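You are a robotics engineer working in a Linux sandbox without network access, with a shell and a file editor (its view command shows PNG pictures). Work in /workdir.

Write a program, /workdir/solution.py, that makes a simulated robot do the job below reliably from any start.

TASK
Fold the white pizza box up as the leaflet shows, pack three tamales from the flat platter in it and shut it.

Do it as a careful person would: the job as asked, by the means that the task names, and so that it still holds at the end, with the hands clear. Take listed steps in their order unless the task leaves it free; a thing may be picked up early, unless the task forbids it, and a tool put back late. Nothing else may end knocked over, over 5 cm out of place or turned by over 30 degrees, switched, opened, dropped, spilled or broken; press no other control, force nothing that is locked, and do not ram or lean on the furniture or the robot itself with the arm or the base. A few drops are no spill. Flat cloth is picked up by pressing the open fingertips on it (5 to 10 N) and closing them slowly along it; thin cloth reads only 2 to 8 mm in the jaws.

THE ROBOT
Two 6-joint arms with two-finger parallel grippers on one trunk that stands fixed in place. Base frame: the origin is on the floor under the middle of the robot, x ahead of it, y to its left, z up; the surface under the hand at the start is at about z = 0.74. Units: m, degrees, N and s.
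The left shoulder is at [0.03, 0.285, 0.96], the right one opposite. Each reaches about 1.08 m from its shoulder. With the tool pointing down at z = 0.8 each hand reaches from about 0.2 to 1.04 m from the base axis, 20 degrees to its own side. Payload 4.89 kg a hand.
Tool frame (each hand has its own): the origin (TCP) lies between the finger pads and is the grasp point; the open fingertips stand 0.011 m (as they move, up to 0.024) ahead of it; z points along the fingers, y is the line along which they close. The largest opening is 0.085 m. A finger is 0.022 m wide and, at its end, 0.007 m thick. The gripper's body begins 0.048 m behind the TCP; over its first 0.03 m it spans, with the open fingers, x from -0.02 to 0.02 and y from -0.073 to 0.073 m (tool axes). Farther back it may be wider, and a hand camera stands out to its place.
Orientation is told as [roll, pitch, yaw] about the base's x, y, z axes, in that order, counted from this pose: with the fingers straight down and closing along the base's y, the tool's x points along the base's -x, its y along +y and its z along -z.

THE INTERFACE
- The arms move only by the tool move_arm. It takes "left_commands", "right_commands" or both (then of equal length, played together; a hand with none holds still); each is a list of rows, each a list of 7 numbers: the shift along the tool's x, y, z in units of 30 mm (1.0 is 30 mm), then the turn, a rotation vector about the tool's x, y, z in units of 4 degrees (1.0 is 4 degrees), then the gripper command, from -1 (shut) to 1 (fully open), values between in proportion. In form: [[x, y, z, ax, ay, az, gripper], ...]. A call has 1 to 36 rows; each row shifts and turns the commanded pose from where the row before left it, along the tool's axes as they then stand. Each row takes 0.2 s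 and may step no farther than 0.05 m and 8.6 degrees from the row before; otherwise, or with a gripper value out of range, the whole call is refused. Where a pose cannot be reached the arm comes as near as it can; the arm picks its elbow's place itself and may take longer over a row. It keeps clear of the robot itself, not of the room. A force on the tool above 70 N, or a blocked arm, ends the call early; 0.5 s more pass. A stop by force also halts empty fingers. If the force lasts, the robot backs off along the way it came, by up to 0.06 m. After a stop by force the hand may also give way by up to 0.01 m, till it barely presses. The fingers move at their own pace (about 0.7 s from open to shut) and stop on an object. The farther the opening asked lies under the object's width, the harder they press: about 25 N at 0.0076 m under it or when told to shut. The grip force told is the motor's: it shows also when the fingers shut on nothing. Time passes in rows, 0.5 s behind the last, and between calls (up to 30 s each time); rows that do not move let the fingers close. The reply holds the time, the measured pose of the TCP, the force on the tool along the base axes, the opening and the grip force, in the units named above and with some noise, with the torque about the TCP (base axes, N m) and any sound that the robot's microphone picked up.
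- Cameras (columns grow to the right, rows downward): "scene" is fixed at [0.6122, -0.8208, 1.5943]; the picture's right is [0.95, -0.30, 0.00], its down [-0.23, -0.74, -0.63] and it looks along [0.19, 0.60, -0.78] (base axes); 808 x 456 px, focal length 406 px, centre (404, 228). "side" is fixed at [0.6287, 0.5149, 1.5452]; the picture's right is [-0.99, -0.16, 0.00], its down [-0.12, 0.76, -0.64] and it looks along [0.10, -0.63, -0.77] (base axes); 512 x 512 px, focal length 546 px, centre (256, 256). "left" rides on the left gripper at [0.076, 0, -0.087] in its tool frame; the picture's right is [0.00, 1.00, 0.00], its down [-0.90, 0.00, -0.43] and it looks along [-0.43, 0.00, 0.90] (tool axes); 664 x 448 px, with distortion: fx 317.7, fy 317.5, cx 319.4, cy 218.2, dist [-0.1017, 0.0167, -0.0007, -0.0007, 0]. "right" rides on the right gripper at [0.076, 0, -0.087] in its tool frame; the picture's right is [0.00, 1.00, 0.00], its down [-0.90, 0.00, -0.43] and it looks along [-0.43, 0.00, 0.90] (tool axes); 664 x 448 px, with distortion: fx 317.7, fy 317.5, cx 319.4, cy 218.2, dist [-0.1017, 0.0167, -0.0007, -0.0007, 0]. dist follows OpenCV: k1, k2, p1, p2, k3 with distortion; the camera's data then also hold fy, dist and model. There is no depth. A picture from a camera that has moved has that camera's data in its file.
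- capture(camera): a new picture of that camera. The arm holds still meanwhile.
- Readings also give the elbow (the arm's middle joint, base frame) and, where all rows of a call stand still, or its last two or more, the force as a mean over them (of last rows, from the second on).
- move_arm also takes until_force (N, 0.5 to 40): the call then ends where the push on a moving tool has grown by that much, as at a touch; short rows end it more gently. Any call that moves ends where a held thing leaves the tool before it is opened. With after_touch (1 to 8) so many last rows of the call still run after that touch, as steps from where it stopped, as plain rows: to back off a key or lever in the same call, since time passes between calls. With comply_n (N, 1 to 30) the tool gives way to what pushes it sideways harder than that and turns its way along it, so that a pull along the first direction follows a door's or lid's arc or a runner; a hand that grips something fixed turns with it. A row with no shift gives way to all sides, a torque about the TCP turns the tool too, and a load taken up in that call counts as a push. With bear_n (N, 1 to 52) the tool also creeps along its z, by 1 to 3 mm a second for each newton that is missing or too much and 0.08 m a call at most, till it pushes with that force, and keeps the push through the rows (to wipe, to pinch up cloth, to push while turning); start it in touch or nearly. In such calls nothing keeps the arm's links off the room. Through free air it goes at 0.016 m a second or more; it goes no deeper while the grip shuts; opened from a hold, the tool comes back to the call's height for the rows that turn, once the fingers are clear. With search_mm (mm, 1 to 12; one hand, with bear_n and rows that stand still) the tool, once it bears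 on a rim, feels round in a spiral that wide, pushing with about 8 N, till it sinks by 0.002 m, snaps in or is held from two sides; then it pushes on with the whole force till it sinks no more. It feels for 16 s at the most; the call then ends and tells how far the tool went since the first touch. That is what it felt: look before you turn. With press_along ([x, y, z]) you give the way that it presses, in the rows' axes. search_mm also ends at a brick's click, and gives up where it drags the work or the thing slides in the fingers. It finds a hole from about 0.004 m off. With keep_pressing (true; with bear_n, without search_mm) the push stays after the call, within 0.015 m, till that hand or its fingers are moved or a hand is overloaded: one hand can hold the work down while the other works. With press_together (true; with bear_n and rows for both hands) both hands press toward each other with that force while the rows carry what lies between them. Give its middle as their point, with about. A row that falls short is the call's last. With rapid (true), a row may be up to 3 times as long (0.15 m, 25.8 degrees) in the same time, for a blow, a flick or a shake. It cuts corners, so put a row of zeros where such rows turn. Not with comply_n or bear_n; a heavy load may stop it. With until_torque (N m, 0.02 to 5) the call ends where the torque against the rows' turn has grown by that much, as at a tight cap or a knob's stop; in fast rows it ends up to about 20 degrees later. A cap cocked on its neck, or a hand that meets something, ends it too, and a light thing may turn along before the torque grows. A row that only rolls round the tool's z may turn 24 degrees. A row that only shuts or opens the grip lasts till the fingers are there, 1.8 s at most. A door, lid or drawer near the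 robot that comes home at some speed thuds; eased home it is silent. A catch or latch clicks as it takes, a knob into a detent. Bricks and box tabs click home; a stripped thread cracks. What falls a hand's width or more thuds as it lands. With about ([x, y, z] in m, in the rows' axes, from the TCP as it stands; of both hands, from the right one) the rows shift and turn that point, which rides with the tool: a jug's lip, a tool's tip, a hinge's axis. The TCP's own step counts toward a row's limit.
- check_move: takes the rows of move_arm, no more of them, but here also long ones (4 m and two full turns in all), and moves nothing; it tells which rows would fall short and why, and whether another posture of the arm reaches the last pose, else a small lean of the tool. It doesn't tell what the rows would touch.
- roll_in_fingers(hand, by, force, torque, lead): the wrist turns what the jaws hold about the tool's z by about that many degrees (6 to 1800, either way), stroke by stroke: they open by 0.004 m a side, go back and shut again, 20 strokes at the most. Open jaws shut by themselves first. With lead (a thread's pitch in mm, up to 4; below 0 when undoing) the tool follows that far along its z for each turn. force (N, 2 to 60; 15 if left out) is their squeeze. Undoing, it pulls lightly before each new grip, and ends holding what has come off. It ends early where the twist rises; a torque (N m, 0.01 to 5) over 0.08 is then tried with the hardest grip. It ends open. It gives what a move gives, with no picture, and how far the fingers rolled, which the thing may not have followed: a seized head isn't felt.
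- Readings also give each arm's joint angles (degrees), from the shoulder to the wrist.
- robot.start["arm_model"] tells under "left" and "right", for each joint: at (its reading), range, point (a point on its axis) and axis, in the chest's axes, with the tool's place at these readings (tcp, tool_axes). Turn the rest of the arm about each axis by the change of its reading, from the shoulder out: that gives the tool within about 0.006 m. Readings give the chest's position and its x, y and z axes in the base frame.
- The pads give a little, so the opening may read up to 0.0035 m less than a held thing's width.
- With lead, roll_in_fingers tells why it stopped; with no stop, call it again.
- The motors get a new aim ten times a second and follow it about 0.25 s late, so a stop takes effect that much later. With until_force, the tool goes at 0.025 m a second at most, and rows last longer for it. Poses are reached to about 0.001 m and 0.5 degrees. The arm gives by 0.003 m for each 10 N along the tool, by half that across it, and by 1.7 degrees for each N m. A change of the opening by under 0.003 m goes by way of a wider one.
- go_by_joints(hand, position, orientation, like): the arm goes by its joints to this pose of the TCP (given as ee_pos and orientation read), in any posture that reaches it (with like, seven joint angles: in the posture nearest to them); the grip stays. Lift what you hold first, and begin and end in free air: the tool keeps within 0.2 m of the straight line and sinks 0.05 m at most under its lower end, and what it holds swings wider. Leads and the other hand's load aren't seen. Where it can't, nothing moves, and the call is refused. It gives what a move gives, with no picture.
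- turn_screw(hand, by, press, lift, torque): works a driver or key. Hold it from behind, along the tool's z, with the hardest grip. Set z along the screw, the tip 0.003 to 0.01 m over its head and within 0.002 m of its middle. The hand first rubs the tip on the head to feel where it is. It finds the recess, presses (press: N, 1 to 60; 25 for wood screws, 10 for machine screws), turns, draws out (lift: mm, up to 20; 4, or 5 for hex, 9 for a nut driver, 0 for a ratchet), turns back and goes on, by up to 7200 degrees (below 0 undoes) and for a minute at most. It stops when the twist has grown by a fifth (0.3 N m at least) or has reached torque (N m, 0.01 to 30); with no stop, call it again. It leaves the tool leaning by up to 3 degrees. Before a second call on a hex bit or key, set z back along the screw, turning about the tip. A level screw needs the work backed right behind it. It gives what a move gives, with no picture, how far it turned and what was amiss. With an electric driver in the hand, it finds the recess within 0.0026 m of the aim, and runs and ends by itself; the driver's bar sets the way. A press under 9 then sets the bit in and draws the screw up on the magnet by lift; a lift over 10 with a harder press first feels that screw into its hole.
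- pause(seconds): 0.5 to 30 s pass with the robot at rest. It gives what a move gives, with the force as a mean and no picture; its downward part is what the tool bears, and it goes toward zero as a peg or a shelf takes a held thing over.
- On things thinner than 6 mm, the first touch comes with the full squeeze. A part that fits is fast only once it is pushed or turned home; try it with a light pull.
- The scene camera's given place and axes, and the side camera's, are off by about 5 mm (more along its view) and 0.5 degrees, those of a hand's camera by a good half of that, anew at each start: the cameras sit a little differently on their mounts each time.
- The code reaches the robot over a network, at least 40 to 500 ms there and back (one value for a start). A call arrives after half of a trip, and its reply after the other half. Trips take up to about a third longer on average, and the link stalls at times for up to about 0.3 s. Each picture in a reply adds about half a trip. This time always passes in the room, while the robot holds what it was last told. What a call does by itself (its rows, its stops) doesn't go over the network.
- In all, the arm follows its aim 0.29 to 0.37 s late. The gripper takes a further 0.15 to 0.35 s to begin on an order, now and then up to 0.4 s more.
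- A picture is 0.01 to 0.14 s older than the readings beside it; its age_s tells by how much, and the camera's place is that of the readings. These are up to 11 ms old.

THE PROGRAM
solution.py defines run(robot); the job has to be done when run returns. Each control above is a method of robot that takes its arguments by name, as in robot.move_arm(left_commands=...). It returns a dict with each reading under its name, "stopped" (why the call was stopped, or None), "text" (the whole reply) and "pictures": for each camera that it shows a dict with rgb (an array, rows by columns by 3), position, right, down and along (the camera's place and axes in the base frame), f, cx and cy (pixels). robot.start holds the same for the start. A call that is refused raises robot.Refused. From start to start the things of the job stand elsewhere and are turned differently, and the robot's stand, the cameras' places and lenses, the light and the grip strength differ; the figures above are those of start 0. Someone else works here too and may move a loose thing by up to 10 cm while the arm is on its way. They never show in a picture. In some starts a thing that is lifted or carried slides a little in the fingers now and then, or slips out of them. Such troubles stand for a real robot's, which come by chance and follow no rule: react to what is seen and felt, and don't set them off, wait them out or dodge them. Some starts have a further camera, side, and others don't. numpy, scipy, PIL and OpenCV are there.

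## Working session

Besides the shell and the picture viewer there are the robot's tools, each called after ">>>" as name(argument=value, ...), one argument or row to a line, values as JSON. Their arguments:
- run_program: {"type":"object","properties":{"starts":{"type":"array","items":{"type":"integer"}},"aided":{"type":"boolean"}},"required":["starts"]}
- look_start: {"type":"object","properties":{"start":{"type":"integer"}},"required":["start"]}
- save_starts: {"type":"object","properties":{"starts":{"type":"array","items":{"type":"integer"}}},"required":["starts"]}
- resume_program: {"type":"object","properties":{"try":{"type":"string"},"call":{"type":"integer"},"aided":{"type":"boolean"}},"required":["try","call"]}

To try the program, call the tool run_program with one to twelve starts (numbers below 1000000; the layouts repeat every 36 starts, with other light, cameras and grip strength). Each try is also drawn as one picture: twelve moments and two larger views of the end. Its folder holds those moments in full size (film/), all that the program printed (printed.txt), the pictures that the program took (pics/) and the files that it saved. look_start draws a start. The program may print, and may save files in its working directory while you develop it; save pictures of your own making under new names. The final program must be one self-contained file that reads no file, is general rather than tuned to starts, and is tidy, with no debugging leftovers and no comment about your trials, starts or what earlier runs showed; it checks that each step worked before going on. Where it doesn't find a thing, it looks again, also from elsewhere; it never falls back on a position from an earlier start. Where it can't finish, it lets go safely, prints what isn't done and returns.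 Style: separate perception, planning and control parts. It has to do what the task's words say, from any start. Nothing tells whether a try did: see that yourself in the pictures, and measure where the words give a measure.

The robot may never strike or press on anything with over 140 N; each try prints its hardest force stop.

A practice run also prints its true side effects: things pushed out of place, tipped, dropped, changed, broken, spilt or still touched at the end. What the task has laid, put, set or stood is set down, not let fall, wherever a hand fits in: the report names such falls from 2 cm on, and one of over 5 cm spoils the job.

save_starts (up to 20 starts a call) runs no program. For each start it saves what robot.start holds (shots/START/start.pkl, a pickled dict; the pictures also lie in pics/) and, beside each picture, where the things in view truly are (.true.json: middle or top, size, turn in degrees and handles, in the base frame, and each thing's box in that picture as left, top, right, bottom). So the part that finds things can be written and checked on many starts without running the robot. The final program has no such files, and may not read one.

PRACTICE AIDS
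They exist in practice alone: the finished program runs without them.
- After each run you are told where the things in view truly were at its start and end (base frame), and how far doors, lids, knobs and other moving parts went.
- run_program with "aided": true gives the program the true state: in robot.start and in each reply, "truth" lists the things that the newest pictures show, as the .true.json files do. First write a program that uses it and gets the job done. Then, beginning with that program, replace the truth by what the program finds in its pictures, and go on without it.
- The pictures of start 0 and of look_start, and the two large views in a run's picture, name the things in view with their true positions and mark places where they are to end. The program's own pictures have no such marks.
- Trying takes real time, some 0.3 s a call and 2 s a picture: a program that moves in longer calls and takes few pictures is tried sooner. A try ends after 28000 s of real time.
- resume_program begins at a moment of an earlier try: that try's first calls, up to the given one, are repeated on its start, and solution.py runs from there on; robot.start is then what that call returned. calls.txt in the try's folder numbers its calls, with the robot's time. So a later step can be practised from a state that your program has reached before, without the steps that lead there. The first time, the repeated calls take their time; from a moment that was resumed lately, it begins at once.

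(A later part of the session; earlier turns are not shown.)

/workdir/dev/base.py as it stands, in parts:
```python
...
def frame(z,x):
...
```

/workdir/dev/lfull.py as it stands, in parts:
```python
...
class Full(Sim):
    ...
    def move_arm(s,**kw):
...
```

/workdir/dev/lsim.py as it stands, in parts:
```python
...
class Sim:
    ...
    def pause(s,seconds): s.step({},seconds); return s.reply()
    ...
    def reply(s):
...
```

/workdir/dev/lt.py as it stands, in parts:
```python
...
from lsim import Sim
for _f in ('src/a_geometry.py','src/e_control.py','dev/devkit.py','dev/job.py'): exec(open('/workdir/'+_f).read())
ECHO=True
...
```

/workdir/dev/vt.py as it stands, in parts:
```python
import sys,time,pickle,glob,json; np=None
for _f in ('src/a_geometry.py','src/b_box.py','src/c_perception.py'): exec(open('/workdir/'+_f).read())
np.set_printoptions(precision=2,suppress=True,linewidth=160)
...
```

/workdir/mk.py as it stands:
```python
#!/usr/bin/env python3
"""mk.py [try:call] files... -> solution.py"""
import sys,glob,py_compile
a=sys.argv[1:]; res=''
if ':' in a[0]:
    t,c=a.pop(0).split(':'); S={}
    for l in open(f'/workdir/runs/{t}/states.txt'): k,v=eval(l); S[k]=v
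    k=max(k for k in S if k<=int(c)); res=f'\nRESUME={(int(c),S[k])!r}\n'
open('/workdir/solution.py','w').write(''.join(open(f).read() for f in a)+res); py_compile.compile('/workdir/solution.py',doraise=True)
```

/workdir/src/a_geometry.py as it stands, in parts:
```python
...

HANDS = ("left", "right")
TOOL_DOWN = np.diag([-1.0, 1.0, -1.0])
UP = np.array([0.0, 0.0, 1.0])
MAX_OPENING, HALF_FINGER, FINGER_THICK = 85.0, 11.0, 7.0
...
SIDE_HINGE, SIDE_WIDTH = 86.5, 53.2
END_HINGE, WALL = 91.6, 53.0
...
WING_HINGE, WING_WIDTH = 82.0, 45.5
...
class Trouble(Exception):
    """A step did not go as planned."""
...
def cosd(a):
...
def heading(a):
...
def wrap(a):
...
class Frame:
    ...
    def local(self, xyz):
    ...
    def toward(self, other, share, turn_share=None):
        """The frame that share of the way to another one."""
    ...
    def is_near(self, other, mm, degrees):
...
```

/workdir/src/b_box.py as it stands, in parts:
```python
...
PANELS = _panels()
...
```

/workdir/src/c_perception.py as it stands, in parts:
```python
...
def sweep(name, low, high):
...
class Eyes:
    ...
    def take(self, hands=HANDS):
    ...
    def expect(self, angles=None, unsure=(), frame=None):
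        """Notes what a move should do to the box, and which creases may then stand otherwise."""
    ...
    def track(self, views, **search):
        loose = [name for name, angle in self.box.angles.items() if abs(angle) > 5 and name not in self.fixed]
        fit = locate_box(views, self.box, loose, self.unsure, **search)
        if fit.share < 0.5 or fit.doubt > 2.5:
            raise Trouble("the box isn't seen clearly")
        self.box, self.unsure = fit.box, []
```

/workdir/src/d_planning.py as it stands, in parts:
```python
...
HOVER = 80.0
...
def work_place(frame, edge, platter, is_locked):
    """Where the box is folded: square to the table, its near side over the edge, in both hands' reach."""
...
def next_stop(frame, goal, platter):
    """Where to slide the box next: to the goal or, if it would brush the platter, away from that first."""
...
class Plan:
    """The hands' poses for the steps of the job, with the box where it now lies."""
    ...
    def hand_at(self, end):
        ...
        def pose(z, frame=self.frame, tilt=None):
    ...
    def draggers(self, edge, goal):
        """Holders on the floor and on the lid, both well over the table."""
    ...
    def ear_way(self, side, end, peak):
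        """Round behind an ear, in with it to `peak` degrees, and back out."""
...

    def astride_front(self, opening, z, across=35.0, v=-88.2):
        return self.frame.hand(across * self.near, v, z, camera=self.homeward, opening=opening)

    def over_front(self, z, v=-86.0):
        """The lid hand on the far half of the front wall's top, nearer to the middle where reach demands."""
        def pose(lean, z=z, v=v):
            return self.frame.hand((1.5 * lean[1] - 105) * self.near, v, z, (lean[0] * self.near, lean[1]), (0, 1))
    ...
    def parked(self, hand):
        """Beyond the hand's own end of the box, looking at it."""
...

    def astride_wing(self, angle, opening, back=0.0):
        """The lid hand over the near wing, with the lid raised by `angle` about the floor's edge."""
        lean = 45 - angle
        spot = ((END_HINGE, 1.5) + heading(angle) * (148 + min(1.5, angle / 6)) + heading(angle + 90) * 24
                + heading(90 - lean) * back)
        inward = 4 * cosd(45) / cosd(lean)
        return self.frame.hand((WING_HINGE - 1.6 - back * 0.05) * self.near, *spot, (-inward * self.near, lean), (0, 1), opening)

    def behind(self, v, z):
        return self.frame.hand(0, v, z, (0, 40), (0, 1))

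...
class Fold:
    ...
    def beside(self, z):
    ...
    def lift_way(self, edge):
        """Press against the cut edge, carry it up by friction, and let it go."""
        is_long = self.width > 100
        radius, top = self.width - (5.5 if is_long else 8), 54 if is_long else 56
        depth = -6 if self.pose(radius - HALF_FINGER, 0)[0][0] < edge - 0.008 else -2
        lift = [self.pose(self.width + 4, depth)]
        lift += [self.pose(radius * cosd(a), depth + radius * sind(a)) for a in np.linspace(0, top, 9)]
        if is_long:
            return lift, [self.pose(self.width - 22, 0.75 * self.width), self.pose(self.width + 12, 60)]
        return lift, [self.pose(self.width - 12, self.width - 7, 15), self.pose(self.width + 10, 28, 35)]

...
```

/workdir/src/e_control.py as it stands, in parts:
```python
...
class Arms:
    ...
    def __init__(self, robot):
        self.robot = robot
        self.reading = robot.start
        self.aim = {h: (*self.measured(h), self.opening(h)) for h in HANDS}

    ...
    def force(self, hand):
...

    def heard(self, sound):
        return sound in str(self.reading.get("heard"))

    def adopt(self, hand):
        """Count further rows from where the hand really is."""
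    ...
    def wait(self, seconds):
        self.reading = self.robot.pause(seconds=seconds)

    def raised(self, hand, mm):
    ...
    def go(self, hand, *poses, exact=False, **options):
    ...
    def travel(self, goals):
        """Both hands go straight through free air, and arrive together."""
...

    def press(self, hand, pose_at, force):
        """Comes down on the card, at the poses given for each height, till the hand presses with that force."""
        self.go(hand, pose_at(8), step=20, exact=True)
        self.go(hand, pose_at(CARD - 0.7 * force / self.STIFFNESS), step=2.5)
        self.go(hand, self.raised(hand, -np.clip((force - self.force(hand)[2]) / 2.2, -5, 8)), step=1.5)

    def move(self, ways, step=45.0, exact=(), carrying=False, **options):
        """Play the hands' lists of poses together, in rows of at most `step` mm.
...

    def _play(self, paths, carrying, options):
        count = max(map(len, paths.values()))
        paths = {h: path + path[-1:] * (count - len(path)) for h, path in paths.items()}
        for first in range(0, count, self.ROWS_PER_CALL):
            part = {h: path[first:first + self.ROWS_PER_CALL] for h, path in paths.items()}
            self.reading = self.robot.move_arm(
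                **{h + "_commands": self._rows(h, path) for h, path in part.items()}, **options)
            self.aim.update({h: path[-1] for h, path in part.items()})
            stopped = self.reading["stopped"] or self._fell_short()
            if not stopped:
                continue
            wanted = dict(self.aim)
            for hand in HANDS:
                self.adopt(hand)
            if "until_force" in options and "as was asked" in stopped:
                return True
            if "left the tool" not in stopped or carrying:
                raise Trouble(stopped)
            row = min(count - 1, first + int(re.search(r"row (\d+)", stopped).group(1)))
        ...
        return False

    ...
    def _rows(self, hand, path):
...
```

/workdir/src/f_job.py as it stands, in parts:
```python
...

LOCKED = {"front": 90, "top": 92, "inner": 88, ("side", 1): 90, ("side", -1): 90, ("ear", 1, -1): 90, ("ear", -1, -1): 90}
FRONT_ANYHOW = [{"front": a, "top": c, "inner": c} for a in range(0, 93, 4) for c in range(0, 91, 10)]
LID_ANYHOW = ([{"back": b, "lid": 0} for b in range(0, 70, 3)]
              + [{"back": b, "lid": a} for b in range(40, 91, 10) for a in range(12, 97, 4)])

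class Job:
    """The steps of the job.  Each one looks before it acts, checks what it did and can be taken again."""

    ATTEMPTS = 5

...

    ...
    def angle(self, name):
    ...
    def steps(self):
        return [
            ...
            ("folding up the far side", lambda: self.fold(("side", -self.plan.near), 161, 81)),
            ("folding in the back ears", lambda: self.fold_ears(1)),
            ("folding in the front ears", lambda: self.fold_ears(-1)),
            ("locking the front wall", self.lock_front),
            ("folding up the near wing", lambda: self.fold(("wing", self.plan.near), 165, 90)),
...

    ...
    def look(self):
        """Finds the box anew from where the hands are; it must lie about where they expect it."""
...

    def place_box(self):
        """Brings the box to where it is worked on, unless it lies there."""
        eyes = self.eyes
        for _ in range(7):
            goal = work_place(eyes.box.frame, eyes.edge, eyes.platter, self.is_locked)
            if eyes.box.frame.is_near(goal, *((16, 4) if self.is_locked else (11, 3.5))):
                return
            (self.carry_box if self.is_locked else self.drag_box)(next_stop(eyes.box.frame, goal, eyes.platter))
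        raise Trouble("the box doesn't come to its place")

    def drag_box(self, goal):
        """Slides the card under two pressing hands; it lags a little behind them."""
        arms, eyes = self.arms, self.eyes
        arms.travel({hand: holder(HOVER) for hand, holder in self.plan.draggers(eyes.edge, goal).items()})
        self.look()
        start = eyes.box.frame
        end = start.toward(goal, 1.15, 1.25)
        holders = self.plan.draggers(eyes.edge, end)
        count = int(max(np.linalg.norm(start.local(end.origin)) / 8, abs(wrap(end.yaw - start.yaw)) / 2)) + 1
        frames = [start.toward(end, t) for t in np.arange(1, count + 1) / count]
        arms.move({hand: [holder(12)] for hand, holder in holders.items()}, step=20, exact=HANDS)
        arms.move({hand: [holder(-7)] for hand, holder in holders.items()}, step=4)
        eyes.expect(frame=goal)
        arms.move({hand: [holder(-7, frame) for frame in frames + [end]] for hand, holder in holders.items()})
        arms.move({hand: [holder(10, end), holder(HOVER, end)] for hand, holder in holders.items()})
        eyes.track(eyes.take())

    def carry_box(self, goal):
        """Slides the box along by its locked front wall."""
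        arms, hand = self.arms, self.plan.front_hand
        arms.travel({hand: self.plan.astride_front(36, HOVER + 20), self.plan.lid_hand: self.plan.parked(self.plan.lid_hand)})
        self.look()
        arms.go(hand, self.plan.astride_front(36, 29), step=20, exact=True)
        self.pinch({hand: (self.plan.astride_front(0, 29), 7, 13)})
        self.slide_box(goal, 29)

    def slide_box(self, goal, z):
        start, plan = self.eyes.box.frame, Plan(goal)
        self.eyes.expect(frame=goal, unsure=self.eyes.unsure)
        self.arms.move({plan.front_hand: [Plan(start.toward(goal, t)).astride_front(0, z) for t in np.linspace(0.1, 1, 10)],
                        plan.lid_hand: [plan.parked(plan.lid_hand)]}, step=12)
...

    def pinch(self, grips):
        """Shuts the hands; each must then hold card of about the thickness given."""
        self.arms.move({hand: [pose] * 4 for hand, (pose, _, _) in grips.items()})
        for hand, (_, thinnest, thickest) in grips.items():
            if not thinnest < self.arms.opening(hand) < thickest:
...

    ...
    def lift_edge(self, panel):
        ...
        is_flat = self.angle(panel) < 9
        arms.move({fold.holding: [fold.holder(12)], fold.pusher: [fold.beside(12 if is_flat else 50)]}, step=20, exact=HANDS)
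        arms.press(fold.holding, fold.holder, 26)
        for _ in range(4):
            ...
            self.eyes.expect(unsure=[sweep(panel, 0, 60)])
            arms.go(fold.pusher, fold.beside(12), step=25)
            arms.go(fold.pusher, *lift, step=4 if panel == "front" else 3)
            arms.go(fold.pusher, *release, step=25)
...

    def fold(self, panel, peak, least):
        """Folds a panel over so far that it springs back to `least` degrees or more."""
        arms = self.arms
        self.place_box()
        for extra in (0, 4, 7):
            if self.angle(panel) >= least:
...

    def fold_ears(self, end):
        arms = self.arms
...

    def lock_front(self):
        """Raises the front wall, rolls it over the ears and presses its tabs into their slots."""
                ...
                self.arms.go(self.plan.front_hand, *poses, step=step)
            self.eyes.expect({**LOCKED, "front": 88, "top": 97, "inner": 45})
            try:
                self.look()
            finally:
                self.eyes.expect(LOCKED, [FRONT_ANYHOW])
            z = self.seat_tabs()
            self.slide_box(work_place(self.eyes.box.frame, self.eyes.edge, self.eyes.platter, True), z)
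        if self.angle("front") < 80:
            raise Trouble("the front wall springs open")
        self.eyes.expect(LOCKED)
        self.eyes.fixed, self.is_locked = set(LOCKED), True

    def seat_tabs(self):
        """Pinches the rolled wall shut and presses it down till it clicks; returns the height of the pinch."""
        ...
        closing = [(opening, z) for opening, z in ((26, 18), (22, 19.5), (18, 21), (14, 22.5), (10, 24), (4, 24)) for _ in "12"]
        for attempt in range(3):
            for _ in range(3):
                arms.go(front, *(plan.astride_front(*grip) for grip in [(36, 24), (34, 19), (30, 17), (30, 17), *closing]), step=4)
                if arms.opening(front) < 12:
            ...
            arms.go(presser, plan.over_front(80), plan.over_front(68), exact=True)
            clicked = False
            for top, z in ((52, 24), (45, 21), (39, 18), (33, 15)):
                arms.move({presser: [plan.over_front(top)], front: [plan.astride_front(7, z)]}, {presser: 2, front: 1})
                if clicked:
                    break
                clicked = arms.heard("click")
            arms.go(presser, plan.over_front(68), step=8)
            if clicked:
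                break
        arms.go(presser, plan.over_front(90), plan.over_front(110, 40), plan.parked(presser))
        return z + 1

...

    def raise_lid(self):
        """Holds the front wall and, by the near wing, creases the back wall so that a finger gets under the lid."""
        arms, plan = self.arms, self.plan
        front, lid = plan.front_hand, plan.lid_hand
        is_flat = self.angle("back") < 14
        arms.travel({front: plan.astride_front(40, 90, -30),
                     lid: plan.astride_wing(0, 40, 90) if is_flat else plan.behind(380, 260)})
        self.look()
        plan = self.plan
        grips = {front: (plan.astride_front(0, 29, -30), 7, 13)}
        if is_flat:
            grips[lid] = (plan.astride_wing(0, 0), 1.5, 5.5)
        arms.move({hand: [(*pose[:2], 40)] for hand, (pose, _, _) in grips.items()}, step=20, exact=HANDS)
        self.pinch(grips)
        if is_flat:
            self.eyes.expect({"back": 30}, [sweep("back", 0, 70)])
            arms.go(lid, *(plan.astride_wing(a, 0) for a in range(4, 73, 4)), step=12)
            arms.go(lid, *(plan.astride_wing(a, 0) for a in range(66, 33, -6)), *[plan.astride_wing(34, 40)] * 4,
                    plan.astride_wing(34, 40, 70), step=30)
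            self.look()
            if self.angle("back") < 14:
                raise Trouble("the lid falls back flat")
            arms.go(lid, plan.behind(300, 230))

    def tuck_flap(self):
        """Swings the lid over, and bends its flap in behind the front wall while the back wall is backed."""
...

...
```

View /workdir/pics/a.png

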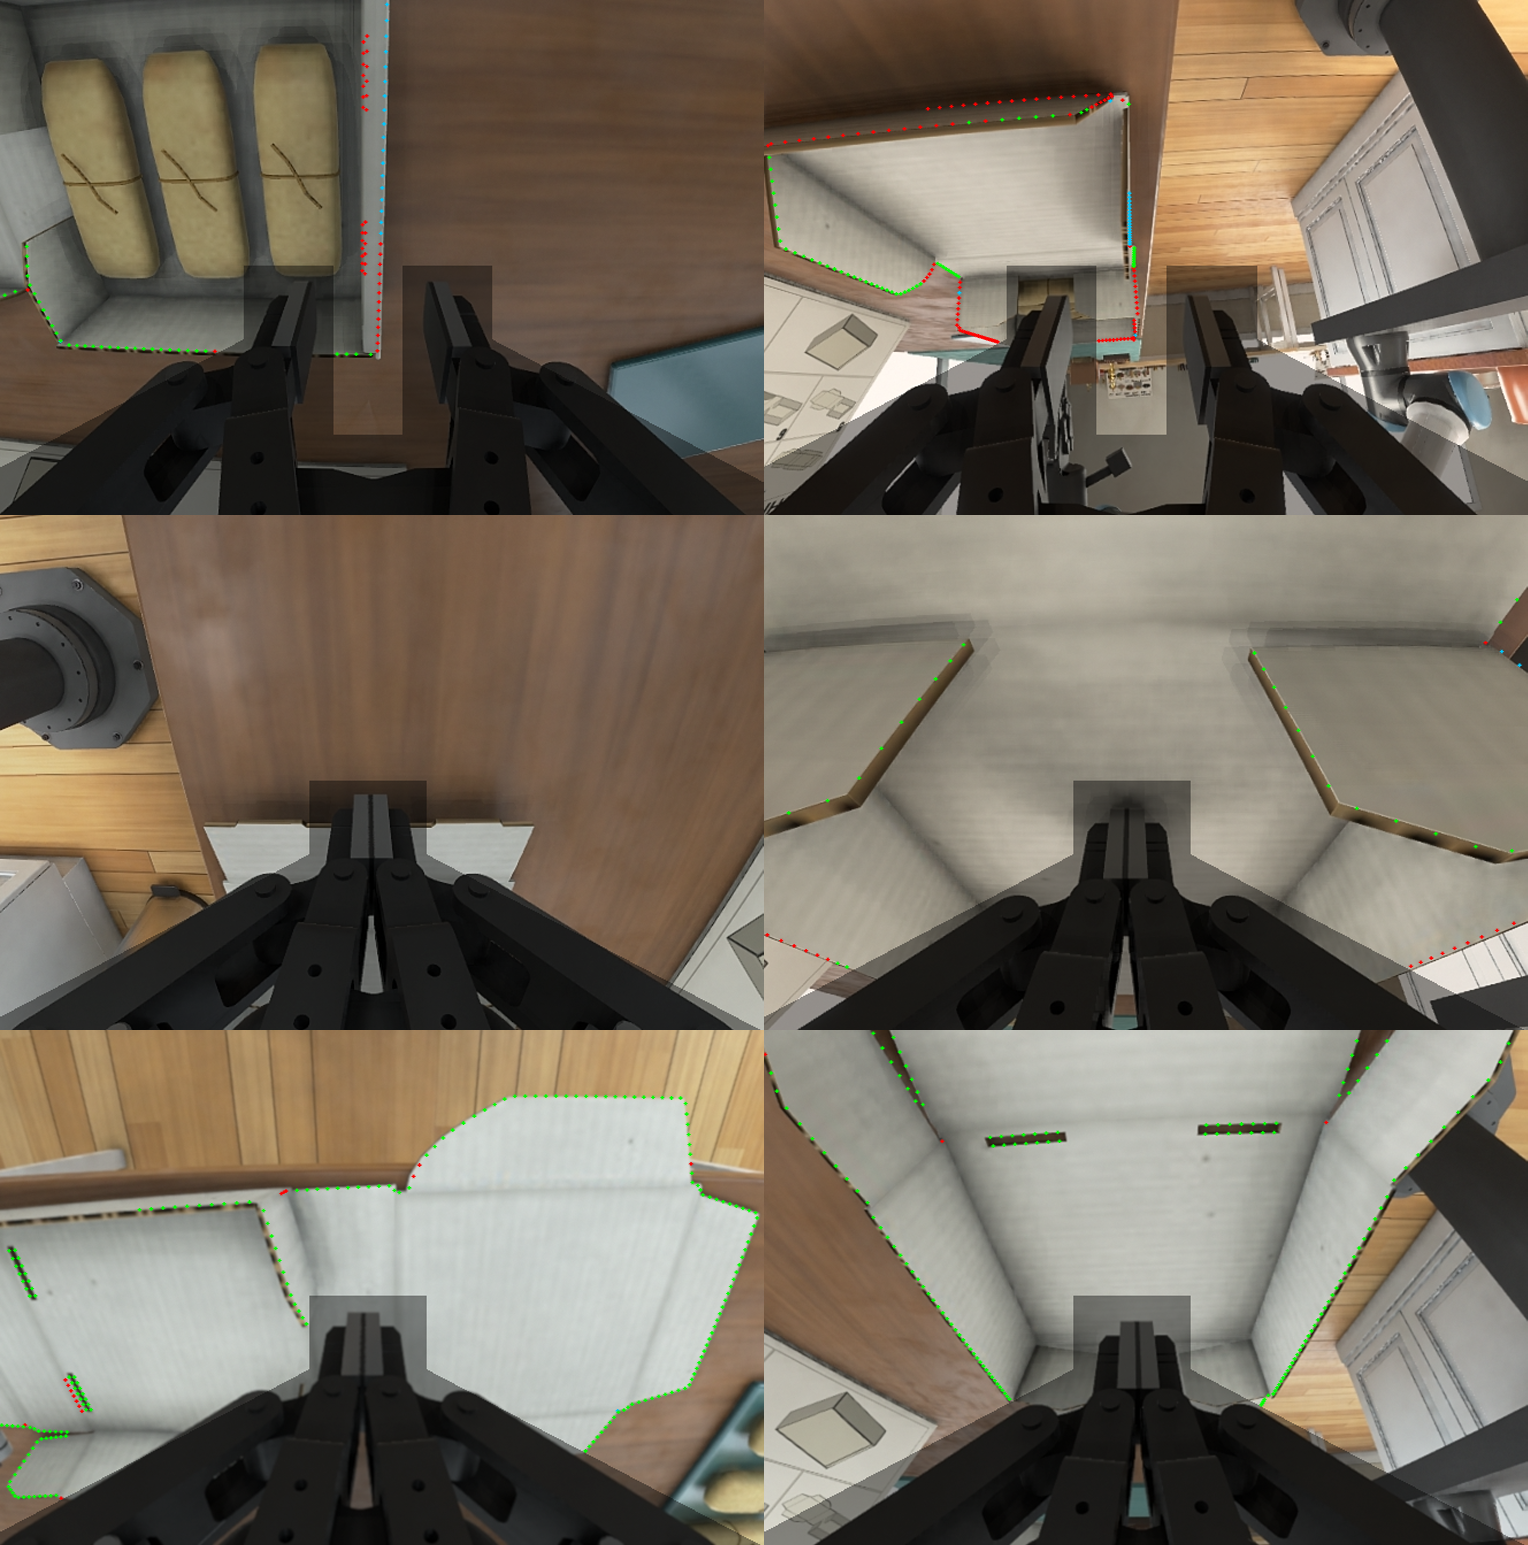

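```bash
cd /workdir; cat > dev/ed.py <<'E'
def sub(path,*pairs):
    p='/workdir/src/'+path; s=open(p).read()
    for a,b in zip(pairs[::2],pairs[1::2]):
        assert s.count(a)==1,(s.count(a),a)
        s=s.replace(a,b)
    open(p,'w').write(s)
def span(path,start,end,new):
    p='/workdir/src/'+path; s=open(p).read(); assert s.count(start)==1,start
    a=s.index(start); b=s.index(end,a+1) if end else len(s); open(p,'w').write(s[:a]+new+s[b:])
E
python3 - <<'E'
exec(open('/workdir/dev/ed.py').read())
sub('c_perception.py','''        if fit.share < 0.5 or fit.doubt > 2.5:
''','''        least = 0.35 if self.box.frame.is_near(fit.box.frame, 8, 3) else 0.5
        if fit.share < least or fit.doubt > 2.5:
''')
sub('d_planning.py','''    def astride_front(self, opening, z, across=35.0, v=-88.2):
        return self.frame.hand(across * self.near, v, z, camera=self.homeward, opening=opening)
''','''    def astride_front(self, opening, z, across=35.0, v=-88.2):
        return self.frame.hand(across * self.near, v, z, camera=self.homeward, opening=opening)

    def astride_side(self, opening, z):
        return self.frame.hand((SIDE_HINGE + 1) * self.near, 30 * self.near, z, camera=(0, self.near), opening=opening)
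''','''            return lift, [self.pose(self.width - 22, 0.75 * self.width), self.pose(self.width + 12, 60)]
''','''            return lift, [self.pose(self.width - 22, 0.75 * self.width), self.pose(self.width - 30, 125)]
''','''        lift = [self.pose(self.width + 4, depth)]
''','''        lift = [self.pose(self.width + 4, depth), self.pose(radius, depth), self.pose(radius, depth)]
''')
span('d_planning.py','    def astride_wing','    def behind','''    def astride_wing(self, back, lid, opening, off=0.0):
        """The lid hand over the near wing, `off` mm short of it, for these angles of back wall and lid."""
        slope = back + lid
        spot = ((END_HINGE, 1.5) + heading(back) * (WALL + min(1.5, back / 6)) + heading(slope) * 95
                + heading(slope + 90) * 24 + heading(slope + 45) * off)
        lean = (-4 * cosd(45) / cosd(45 - slope) * self.near, 45 - slope)
        return self.frame.hand((WING_HINGE - 1.6 - off * 0.05) * self.near, *spot, lean, (0, 1), opening)

''')
sub('e_control.py','''        self.reading = robot.start
''','''        self.reading, self.clicks = robot.start, 0
''','''    def heard(self, sound):
        return sound in str(self.reading.get("heard"))

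''','','''        self.reading = self.robot.pause(seconds=seconds)
''','''        self._note(self.robot.pause(seconds=seconds))
''','''            self.reading = self.robot.move_arm(
                **{h + "_commands": self._rows(h, path) for h, path in part.items()}, **options)
''','''            self._note(self.robot.move_arm(**{h + "_commands": self._rows(h, path) for h, path in part.items()}, **options))
''','''    def _play(self, paths''','''    def _note(self, reply):
        self.reading = reply
        self.clicks += str(reply.get("heard")).count("click")

    def _play(self, paths''','''    def press(self, hand, pose_at, force):
        """Comes down on the card, at the poses given for each height, till the hand presses with that force."""
        self.go(hand, pose_at(8), step=20, exact=True)
''','''    def descend(self, goals):
        """The hands come down to poses at which they should touch nothing yet."""
        if self.move({hand: [goal] for hand, goal in goals.items()}, step=10, exact=goals, until_force=8):
            raise Trouble("a hand met something on the way down")

    def press(self, hand, pose_at, force):
        """From just over the card, goes on through the poses given for each height till the hand presses with that force."""
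''')
span('f_job.py','    def place_box','    def pinch','''    def place_box(self):
        """Brings the box to where it is worked on, unless it lies there.  A flat blank need only come near."""
        eyes = self.eyes
        is_flat = self.angle(("side", self.plan.near)) < 65
        for _ in range(3 if is_flat else 6):
            goal = work_place(eyes.box.frame, eyes.edge, eyes.platter, self.is_locked)
            if eyes.box.frame.is_near(goal, *((60, 15) if is_flat else (16, 4))):
                return
            (self.drag_box if is_flat else self.carry_box)(next_stop(eyes.box.frame, goal, eyes.platter))
        if not is_flat:
            raise Trouble("the box doesn't come to its place")

    def drag_box(self, goal):
        """Slides the flat blank under two pressing hands; it lags behind them."""
        arms, eyes = self.arms, self.eyes
        arms.travel({hand: holder(HOVER) for hand, holder in self.plan.draggers(eyes.edge, goal).items()})
        self.look()
        start = eyes.box.frame
        end = start.toward(goal, 1.15, 1.25)
        holders = self.plan.draggers(eyes.edge, end)
        count = int(max(np.linalg.norm(start.local(end.origin)) / 8, abs(wrap(end.yaw - start.yaw)) / 2)) + 1
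        frames = [start.toward(end, t) for t in np.arange(1, count + 1) / count]
        arms.descend({hand: holder(10) for hand, holder in holders.items()})
        arms.move({hand: [holder(-6)] for hand, holder in holders.items()}, step=4)
        eyes.expect(frame=start.toward(goal, 0.8))
        arms.move({hand: [holder(-6, frame) for frame in frames + [end]] for hand, holder in holders.items()})
        arms.move({hand: [holder(10, end), holder(HOVER, end)] for hand, holder in holders.items()})
        eyes.track(eyes.take())

    def carry_box(self, goal):
        """Slides the box along by its front wall or, while that isn't locked, by its near side."""
        hand, astride, thickness = (self.plan.front_hand, Plan.astride_front, DOUBLE) if self.is_locked else \\
                                   ("right", Plan.astride_side, SINGLE)
        self.arms.travel({hand: astride(self.plan, 36, HOVER + 20), OTHER[hand]: self.plan.parked(OTHER[hand])})
        self.look()
        self.arms.descend({hand: astride(self.plan, 36, 29)})
        self.pinch({hand: (astride(self.plan, 0, 29), thickness)})
        self.slide_box(goal, hand, astride, 29)

    def slide_box(self, goal, hand, astride, z):
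        """Takes the wall that the hand holds to its place and lets it go."""
        start, plan = self.eyes.box.frame, Plan(goal)
        self.eyes.expect(frame=goal, unsure=self.eyes.unsure)
        self.arms.move({hand: [astride(Plan(start.toward(goal, t)), 0, z) for t in np.linspace(0.1, 1, 10)],
                        OTHER[hand]: [plan.parked(OTHER[hand])]}, step=12)
        self.arms.go(hand, *[astride(plan, 36, z)] * 4, astride(plan, 36, HOVER + 30))
        self.eyes.track(self.eyes.take())

''')
sub('f_job.py','''{hand: [pose] * 4 for hand, (pose, _, _) in grips.items()})
        for hand, (_, thinnest, thickest) in grips.items():''','''{hand: [pose] * 4 for hand, (pose, _) in grips.items()})
        for hand, (_, (thinnest, thickest)) in grips.items():''',
'''LOCKED = {''','''SINGLE, DOUBLE = (1.5, 5.5), (7.0, 13.0)  # what the jaws read on one layer of card and on the rolled wall
LOCKED = {''',
'''        arms.move({fold.holding: [fold.holder(12)], fold.pusher: [fold.beside(12 if is_flat else 50)]}, step=20, exact=HANDS)
''','''        arms.descend({fold.holding: fold.holder(10), fold.pusher: fold.beside(12 if is_flat else 50)})
''','''            arms.go(fold.pusher, fold.beside(12), step=25)
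''','''            arms.go(fold.pusher, fold.beside(12), step=25, exact=True)
''','''            z = self.seat_tabs()
            self.slide_box(work_place(self.eyes.box.frame, self.eyes.edge, self.eyes.platter, True), z)
''','''            z = self.seat_tabs()
            goal = work_place(self.eyes.box.frame, self.eyes.edge, self.eyes.platter, True)
            self.slide_box(goal, self.plan.front_hand, Plan.astride_front, z)
''','''        self.eyes.fixed, self.is_locked = set(LOCKED), True
''','''        self.eyes.fixed |= set(LOCKED)
        self.is_locked = True
''','''            clicked = False
            for top, z in ((52, 24), (45, 21), (39, 18), (33, 15)):
                arms.move({presser: [plan.over_front(top)], front: [plan.astride_front(7, z)]}, {presser: 2, front: 1})
                if clicked:
                    break
                clicked = arms.heard("click")
            arms.go(presser, plan.over_front(68), step=8)
            if clicked:
                break
''','''            for top, z in ((52, 24), (45, 21), (39, 18), (33, 15)):
                is_home = arms.clicks >= 2
                arms.move({presser: [plan.over_front(top)], front: [plan.astride_front(7, z)]}, {presser: 2, front: 1})
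                if is_home:
                    break
            arms.go(presser, plan.over_front(68), step=8)
            if arms.clicks >= 2:
                break
''','''        for attempt in range(3):
            for _ in range(3):
                arms.go(front''','''        arms.clicks = 0
        for attempt in range(3):
            for _ in range(3):
                arms.go(front''','''            ("folding in the back ears", lambda: self.fold_ears(1)),
            ("folding in the front ears", lambda: self.fold_ears(-1)),
''','''            ("folding in the back ears", lambda: self.fold_ears(1, 160, 86)),
            ("folding in the front ears", lambda: self.fold_ears(-1, 159, 83)),
''','''            self.fold_ears(-1)
''','''            self.place_box()
''')
span('f_job.py','    def fold_ears','    def lock_front','''    def fold_ears(self, end, peak, least):
        """Folds the two ears of an end in; one that stood out would jam the wall that comes up behind it."""
        for side in (self.plan.near, -self.plan.near):
            ear = ("ear", side, end)
            for extra in (0, 4, 7):
                if self.angle(ear) < least:
                    self.place_box()
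                    self.fold_ear(side, end, peak + extra)
            if self.angle(ear) < least - 8:
                raise Trouble(f"an ear springs back to {self.angle(ear):.0f} degrees")
            self.eyes.fixed.add(ear)

    def fold_ear(self, side, end, peak):
        arms, ear = self.arms, ("ear", side, end)
        pusher, holding = self.plan.hand_at(end), self.plan.hand_at(-end)
        arms.travel({holding: self.plan.holder(holding, -15 * end, -24 * end)(HOVER),
                     pusher: self.plan.ear_way(side, end, peak)[0][0]})
        self.look()
        holder = self.plan.holder(holding, -15 * end, -24 * end)
        there, back = self.plan.ear_way(side, end, peak)
        arms.descend({holding: holder(10), pusher: there[1]})
        arms.press(holding, holder, 20)
        self.eyes.expect({ear: 90}, [sweep(ear, -30, 100)])
        arms.go(pusher, *there[2:], step=30)
        arms.wait(4)
        arms.go(pusher, *back)
        arms.go(holding, holder(8), holder(HOVER))
        self.look()

''')
span('f_job.py','    def raise_lid','    def tuck_flap','''    def raise_lid(self):
        """Holds the front wall and, by the near wing, creases the back wall so that a finger gets under the lid."""
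        arms, front, hand = self.arms, self.plan.front_hand, self.plan.lid_hand
        is_low = self.angle("back") < 14
        arms.travel({front: self.plan.astride_front(40, 90, -30),
                     hand: self.plan.astride_wing(self.angle("back"), self.angle("lid"), 40, 90) if is_low else self.plan.behind(380, 260)})
        self.look()
        plan, back, lid = self.plan, self.angle("back"), self.angle("lid")
        grips = {front: (plan.astride_front(0, 29, -30), DOUBLE)}
        if is_low:
            grips[hand] = (plan.astride_wing(back, lid, 0), SINGLE)
        arms.descend({holding: (*pose[:2], 40) for holding, (pose, _) in grips.items()})
        self.pinch(grips)
        if is_low:
            self.eyes.expect({"back": 20, "lid": 0}, [LID_ANYHOW])
            arms.go(hand, *(plan.astride_wing(a, lid * (72 - a) / (72 - back), 0) for a in np.linspace(back, 72, 19)), step=12)
            arms.go(hand, *(plan.astride_wing(a, 0, 0) for a in range(66, 33, -6)), *[plan.astride_wing(34, 0, 40)] * 4,
                    plan.astride_wing(34, 0, 40, 70), step=30)
            self.look()
            if self.angle("back") < 14:
                raise Trouble("the back wall doesn't come up")
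            arms.go(hand, plan.behind(300, 230))

''')
span('f_job.py','LID_ANYHOW = ','\n\n\nclass Job','''LID_ANYHOW = ([{"back": b, "lid": a} for b in range(0, 40, 3) for a in range(0, 41, 8)]
              + [{"back": b, "lid": a} for b in range(40, 91, 7) for a in range(0, 97, 4)])''')
sub('a_geometry.py','''HANDS = ("left", "right")
''','''HANDS = ("left", "right")
OTHER = {"left": "right", "right": "left"}
''')
E
export OMP_NUM_THREADS=1 OPENBLAS_NUM_THREADS=1
cat > lrun.sh <<'E'
#!/bin/bash
export OMP_NUM_THREADS=1 OPENBLAS_NUM_THREADS=1
printf '%s\n' "$@" | xargs -P2 -I{} sh -c 'python3 /workdir/dev/lr.py {} > /tmp/l{}.txt 2>&1'
for n in "$@"; do echo "-- $n"; grep -hE "TROUBLE|FAILED|END|Error|^\{" /tmp/l$n.txt | cut -c1-250; done
E
chmod +x lrun.sh; ./lrun.sh 2 29; grep -E "look|==" /tmp/l2.txt | head -42 | cut -c1-120
```

```text
-- 2
#307 515s END 761,-82,-180 S+=90 S-=90 E++=89 E+-=90 E-+=89 E--=90 front=90 top=90 inner=90 back=88 lid=94 W+=91 W-=92 flap=85
{('right_fola', 'right back ear0'): 5.1, ('right_backa', 'left back ear0'): 6.5, ('right_fola', 'left back ear0'): 6.7, ('left_folb', 'right front ear0'): 7.2, ('left_linkb', 'right front ear0'): 6.9, ('left_backb', 'inner wall0'): 4.5} {'left': 10, 
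-- 29
#282 479s END 714,-235,0 S+=90 S-=90 E++=89 E+-=90 E-+=89 E--=90 front=90 top=90 inner=90 back=88 lid=94 W+=93 W-=94 flap=84
{('right_fola', 'left front ear0'): 7.4, ('right_fola', 'right front ear0'): 8.5, ('right_linka', 'right front ear0'): 8.7, ('right_backa', 'inner wall2'): 12.5, ('right_backa', 'inner wall0'): 31.2} {'left': 8, 'right': 8}
#1 2s == finding the box
#3 2s look 843,-125,146 err[0.9, 2.8, -0.1] n420 s0.89 d0.3 
#14 14s == folding up the near side
#17 18s look 845,-123,146 err[-0.0, 0.3, -0.0] n405 s0.97 d0.2 
#24 28s look 845,-155,146 err[0.1, 0.1, -0.0] n405 s0.98 d0.2 
#27 30s look 845,-155,146 err[0.1, 0.1, -0.0] n406 s0.98 d0.2 
#33 42s look 774,-169,175 err[-0.2, 0.3, -0.1] n406 s0.97 d0.2 
#36 46s look 774,-168,175 err[-0.1, 0.2, -0.1] n426 s0.97 d0.2 
#44 63s look 779,-170,176 err[0.0, 0.1, -0.0] n213 s0.98 d0.3 S+=21(21)
#50 75s look 780,-170,176 err[-0.0, 0.2, 0.1] n370 s0.97 d0.2 S+=83(83)
#50 75s == folding up the far side
#53 78s look 780,-169,176 err[0.2, -0.4, 0.0] n255 s0.95 d0.3 
#59 88s look 760,-171,180 err[0.2, 0.0, -0.1] n268 s0.96 d0.3 
#62 91s look 760,-171,180 err[0.1, 0.2, -0.1] n354 s0.98 d0.2 
#70 108s look 754,-172,179 err[-0.1, -0.0, 0.0] n178 s0.97 d0.3 S-=20(20)
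#76 120s look 752,-172,178 err[0.1, -0.0, 0.1] n254 s0.98 d0.3 S-=83(83)
#76 120s == folding in the back ears
#79 122s look 752,-172,178 err[0.1, 0.1, 0.1] n330 s0.95 d0.3 
#88 139s look 752,-172,179 err[-0.0, 0.1, -0.1] n303 s0.90 d0.3 E++=97(97)
#91 141s look 752,-172,179 err[-0.1, 0.1, -0.1] n230 s0.97 d0.5 
#100 158s look 751,-172,178 err[0.2, 0.2, 0.1] n243 s0.94 d0.6 E-+=96(95)
#100 158s == folding in the front ears
#103 161s look 752,-173,178 err[0.0, 0.5, 0.1] n279 s0.91 d0.3 
#112 178s look 752,-172,178 err[-0.1, 0.4, -0.1] n249 s0.84 d0.3 E+-=95(95)
#115 180s look 752,-172,178 err[-0.1, -0.1, 0.0] n212 s0.82 d0.3 
#124 197s look 752,-171,178 err[0.2, -0.2, 0.1] n251 s0.83 d0.3 E--=94(94)
#124 197s == locking the front wall
#127 200s look 752,-171,178 err[0.0, -0.1, 0.0] n191 s0.80 d0.4 E++=97(93)
#136 220s look 752,-173,178 err[0.0, 0.1, 0.0] n141 s0.79 d0.5 front=4(2) E++=97(93) E-+=96(92)
#142 234s look 752,-175,178 err[0.0, -0.1, 0.0] n143 s0.83 d0.6 front=18(16) E++=97(93) E-+=96(91)
#148 250s look 752,-184,178 err[-0.1, 4.2, 0.0] n118 s0.90 d0.6 front=82(89) top=89(95) inner=34(55) E++=97(93) E-+=96(9
#159 270s look 760,-78,180 err[-0.0, 0.3, 0.0] n281 s0.89 d0.4 front=90(90) top=57(90) inner=50(90) E++=97(90) E-+=96(90
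#159 270s == folding up the near wing
#162 273s look 761,-78,180 err[-0.2, 0.5, -0.1] n252 s0.86 d0.4 E++=97(90) E-+=96(90)
#170 290s look 760,-80,-179 err[0.3, 1.2, 0.1] n128 s0.93 d0.8 W+=19(19) E++=97(90) E-+=96(90)
#176 302s look 760,-80,-178 err[-0.0, 0.9, -0.1] n215 s0.83 d0.5 W+=96(95) E++=97(90) E-+=96(90)
#176 302s == folding up the far wing
#179 304s look 760,-79,-178 err[-0.1, 0.5, -0.1] n209 s0.86 d0.4 E++=97(90) E-+=96(90)
#187 321s look 759,-80,-179 err[0.4, 0.3, -0.0] n119 s0.93 d0.7 E++=97(90) W-=20(20) E-+=96(90)
#193 333s look 761,-79,-179 err[0.0, 0.3, -0.0] n162 s0.82 d0.5 E++=97(90) W-=96(96) E-+=96(90)
#193 333s == folding up the flap
#196 336s look 761,-79,-179 err[-0.1, 0.5, -0.1] n178 s0.86 d0.5 E++=97(90) E-+=96(90)
```

```bash
cd /workdir; python3 - <<'E'
exec(open('/workdir/dev/ed.py').read())
sub('f_job.py','''            self.eyes.fixed.add(ear)
''','','''LOCKED = {"front": 90, "top": 92, "inner": 88, ("side", 1): 90, ("side", -1): 90, ("ear", 1, -1): 90, ("ear", -1, -1): 90}
''','''LOCKED = {"front": 90, "top": 92, "inner": 88, **{name: 90 for name in PANELS if name[0] in ("side", "ear")}}
''','''            self.eyes.expect({**LOCKED, "front": 88, "top": 97, "inner": 45})
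            try:
                self.look()
''','''            self.eyes.expect({**LOCKED, "front": 88, "top": 97, "inner": 40})
            try:
                self.eyes.track(self.eyes.take())
''','''        self.eyes.fixed |= set(LOCKED)
        self.is_locked = True
''','''        self.eyes.fixed, self.is_locked = set(LOCKED), True
''')
E
./lrun.sh 3 16; ./mk.py src/*.py dev/hook.py
```

```text
-- 3
#300 501s END 714,-85,180 S+=90 S-=90 E++=89 E+-=90 E-+=89 E--=90 front=90 top=90 inner=90 back=88 lid=94 W+=94 W-=94 flap=84
{('right_linka', 'left back ear0'): 11.3, ('left_backb', 'inner wall1'): 12.0, ('left_backb', 'inner wall0'): 29.6} {'left': 15, 'right': 53}
-- 16
#298 507s END 661,-85,-180 S+=90 S-=90 E++=89 E+-=90 E-+=89 E--=90 front=90 top=90 inner=90 back=88 lid=94 W+=93 W-=94 flap=84
{('left_backb', 'inner wall0'): 4.6} {'left': 14, 'right': 51}
```

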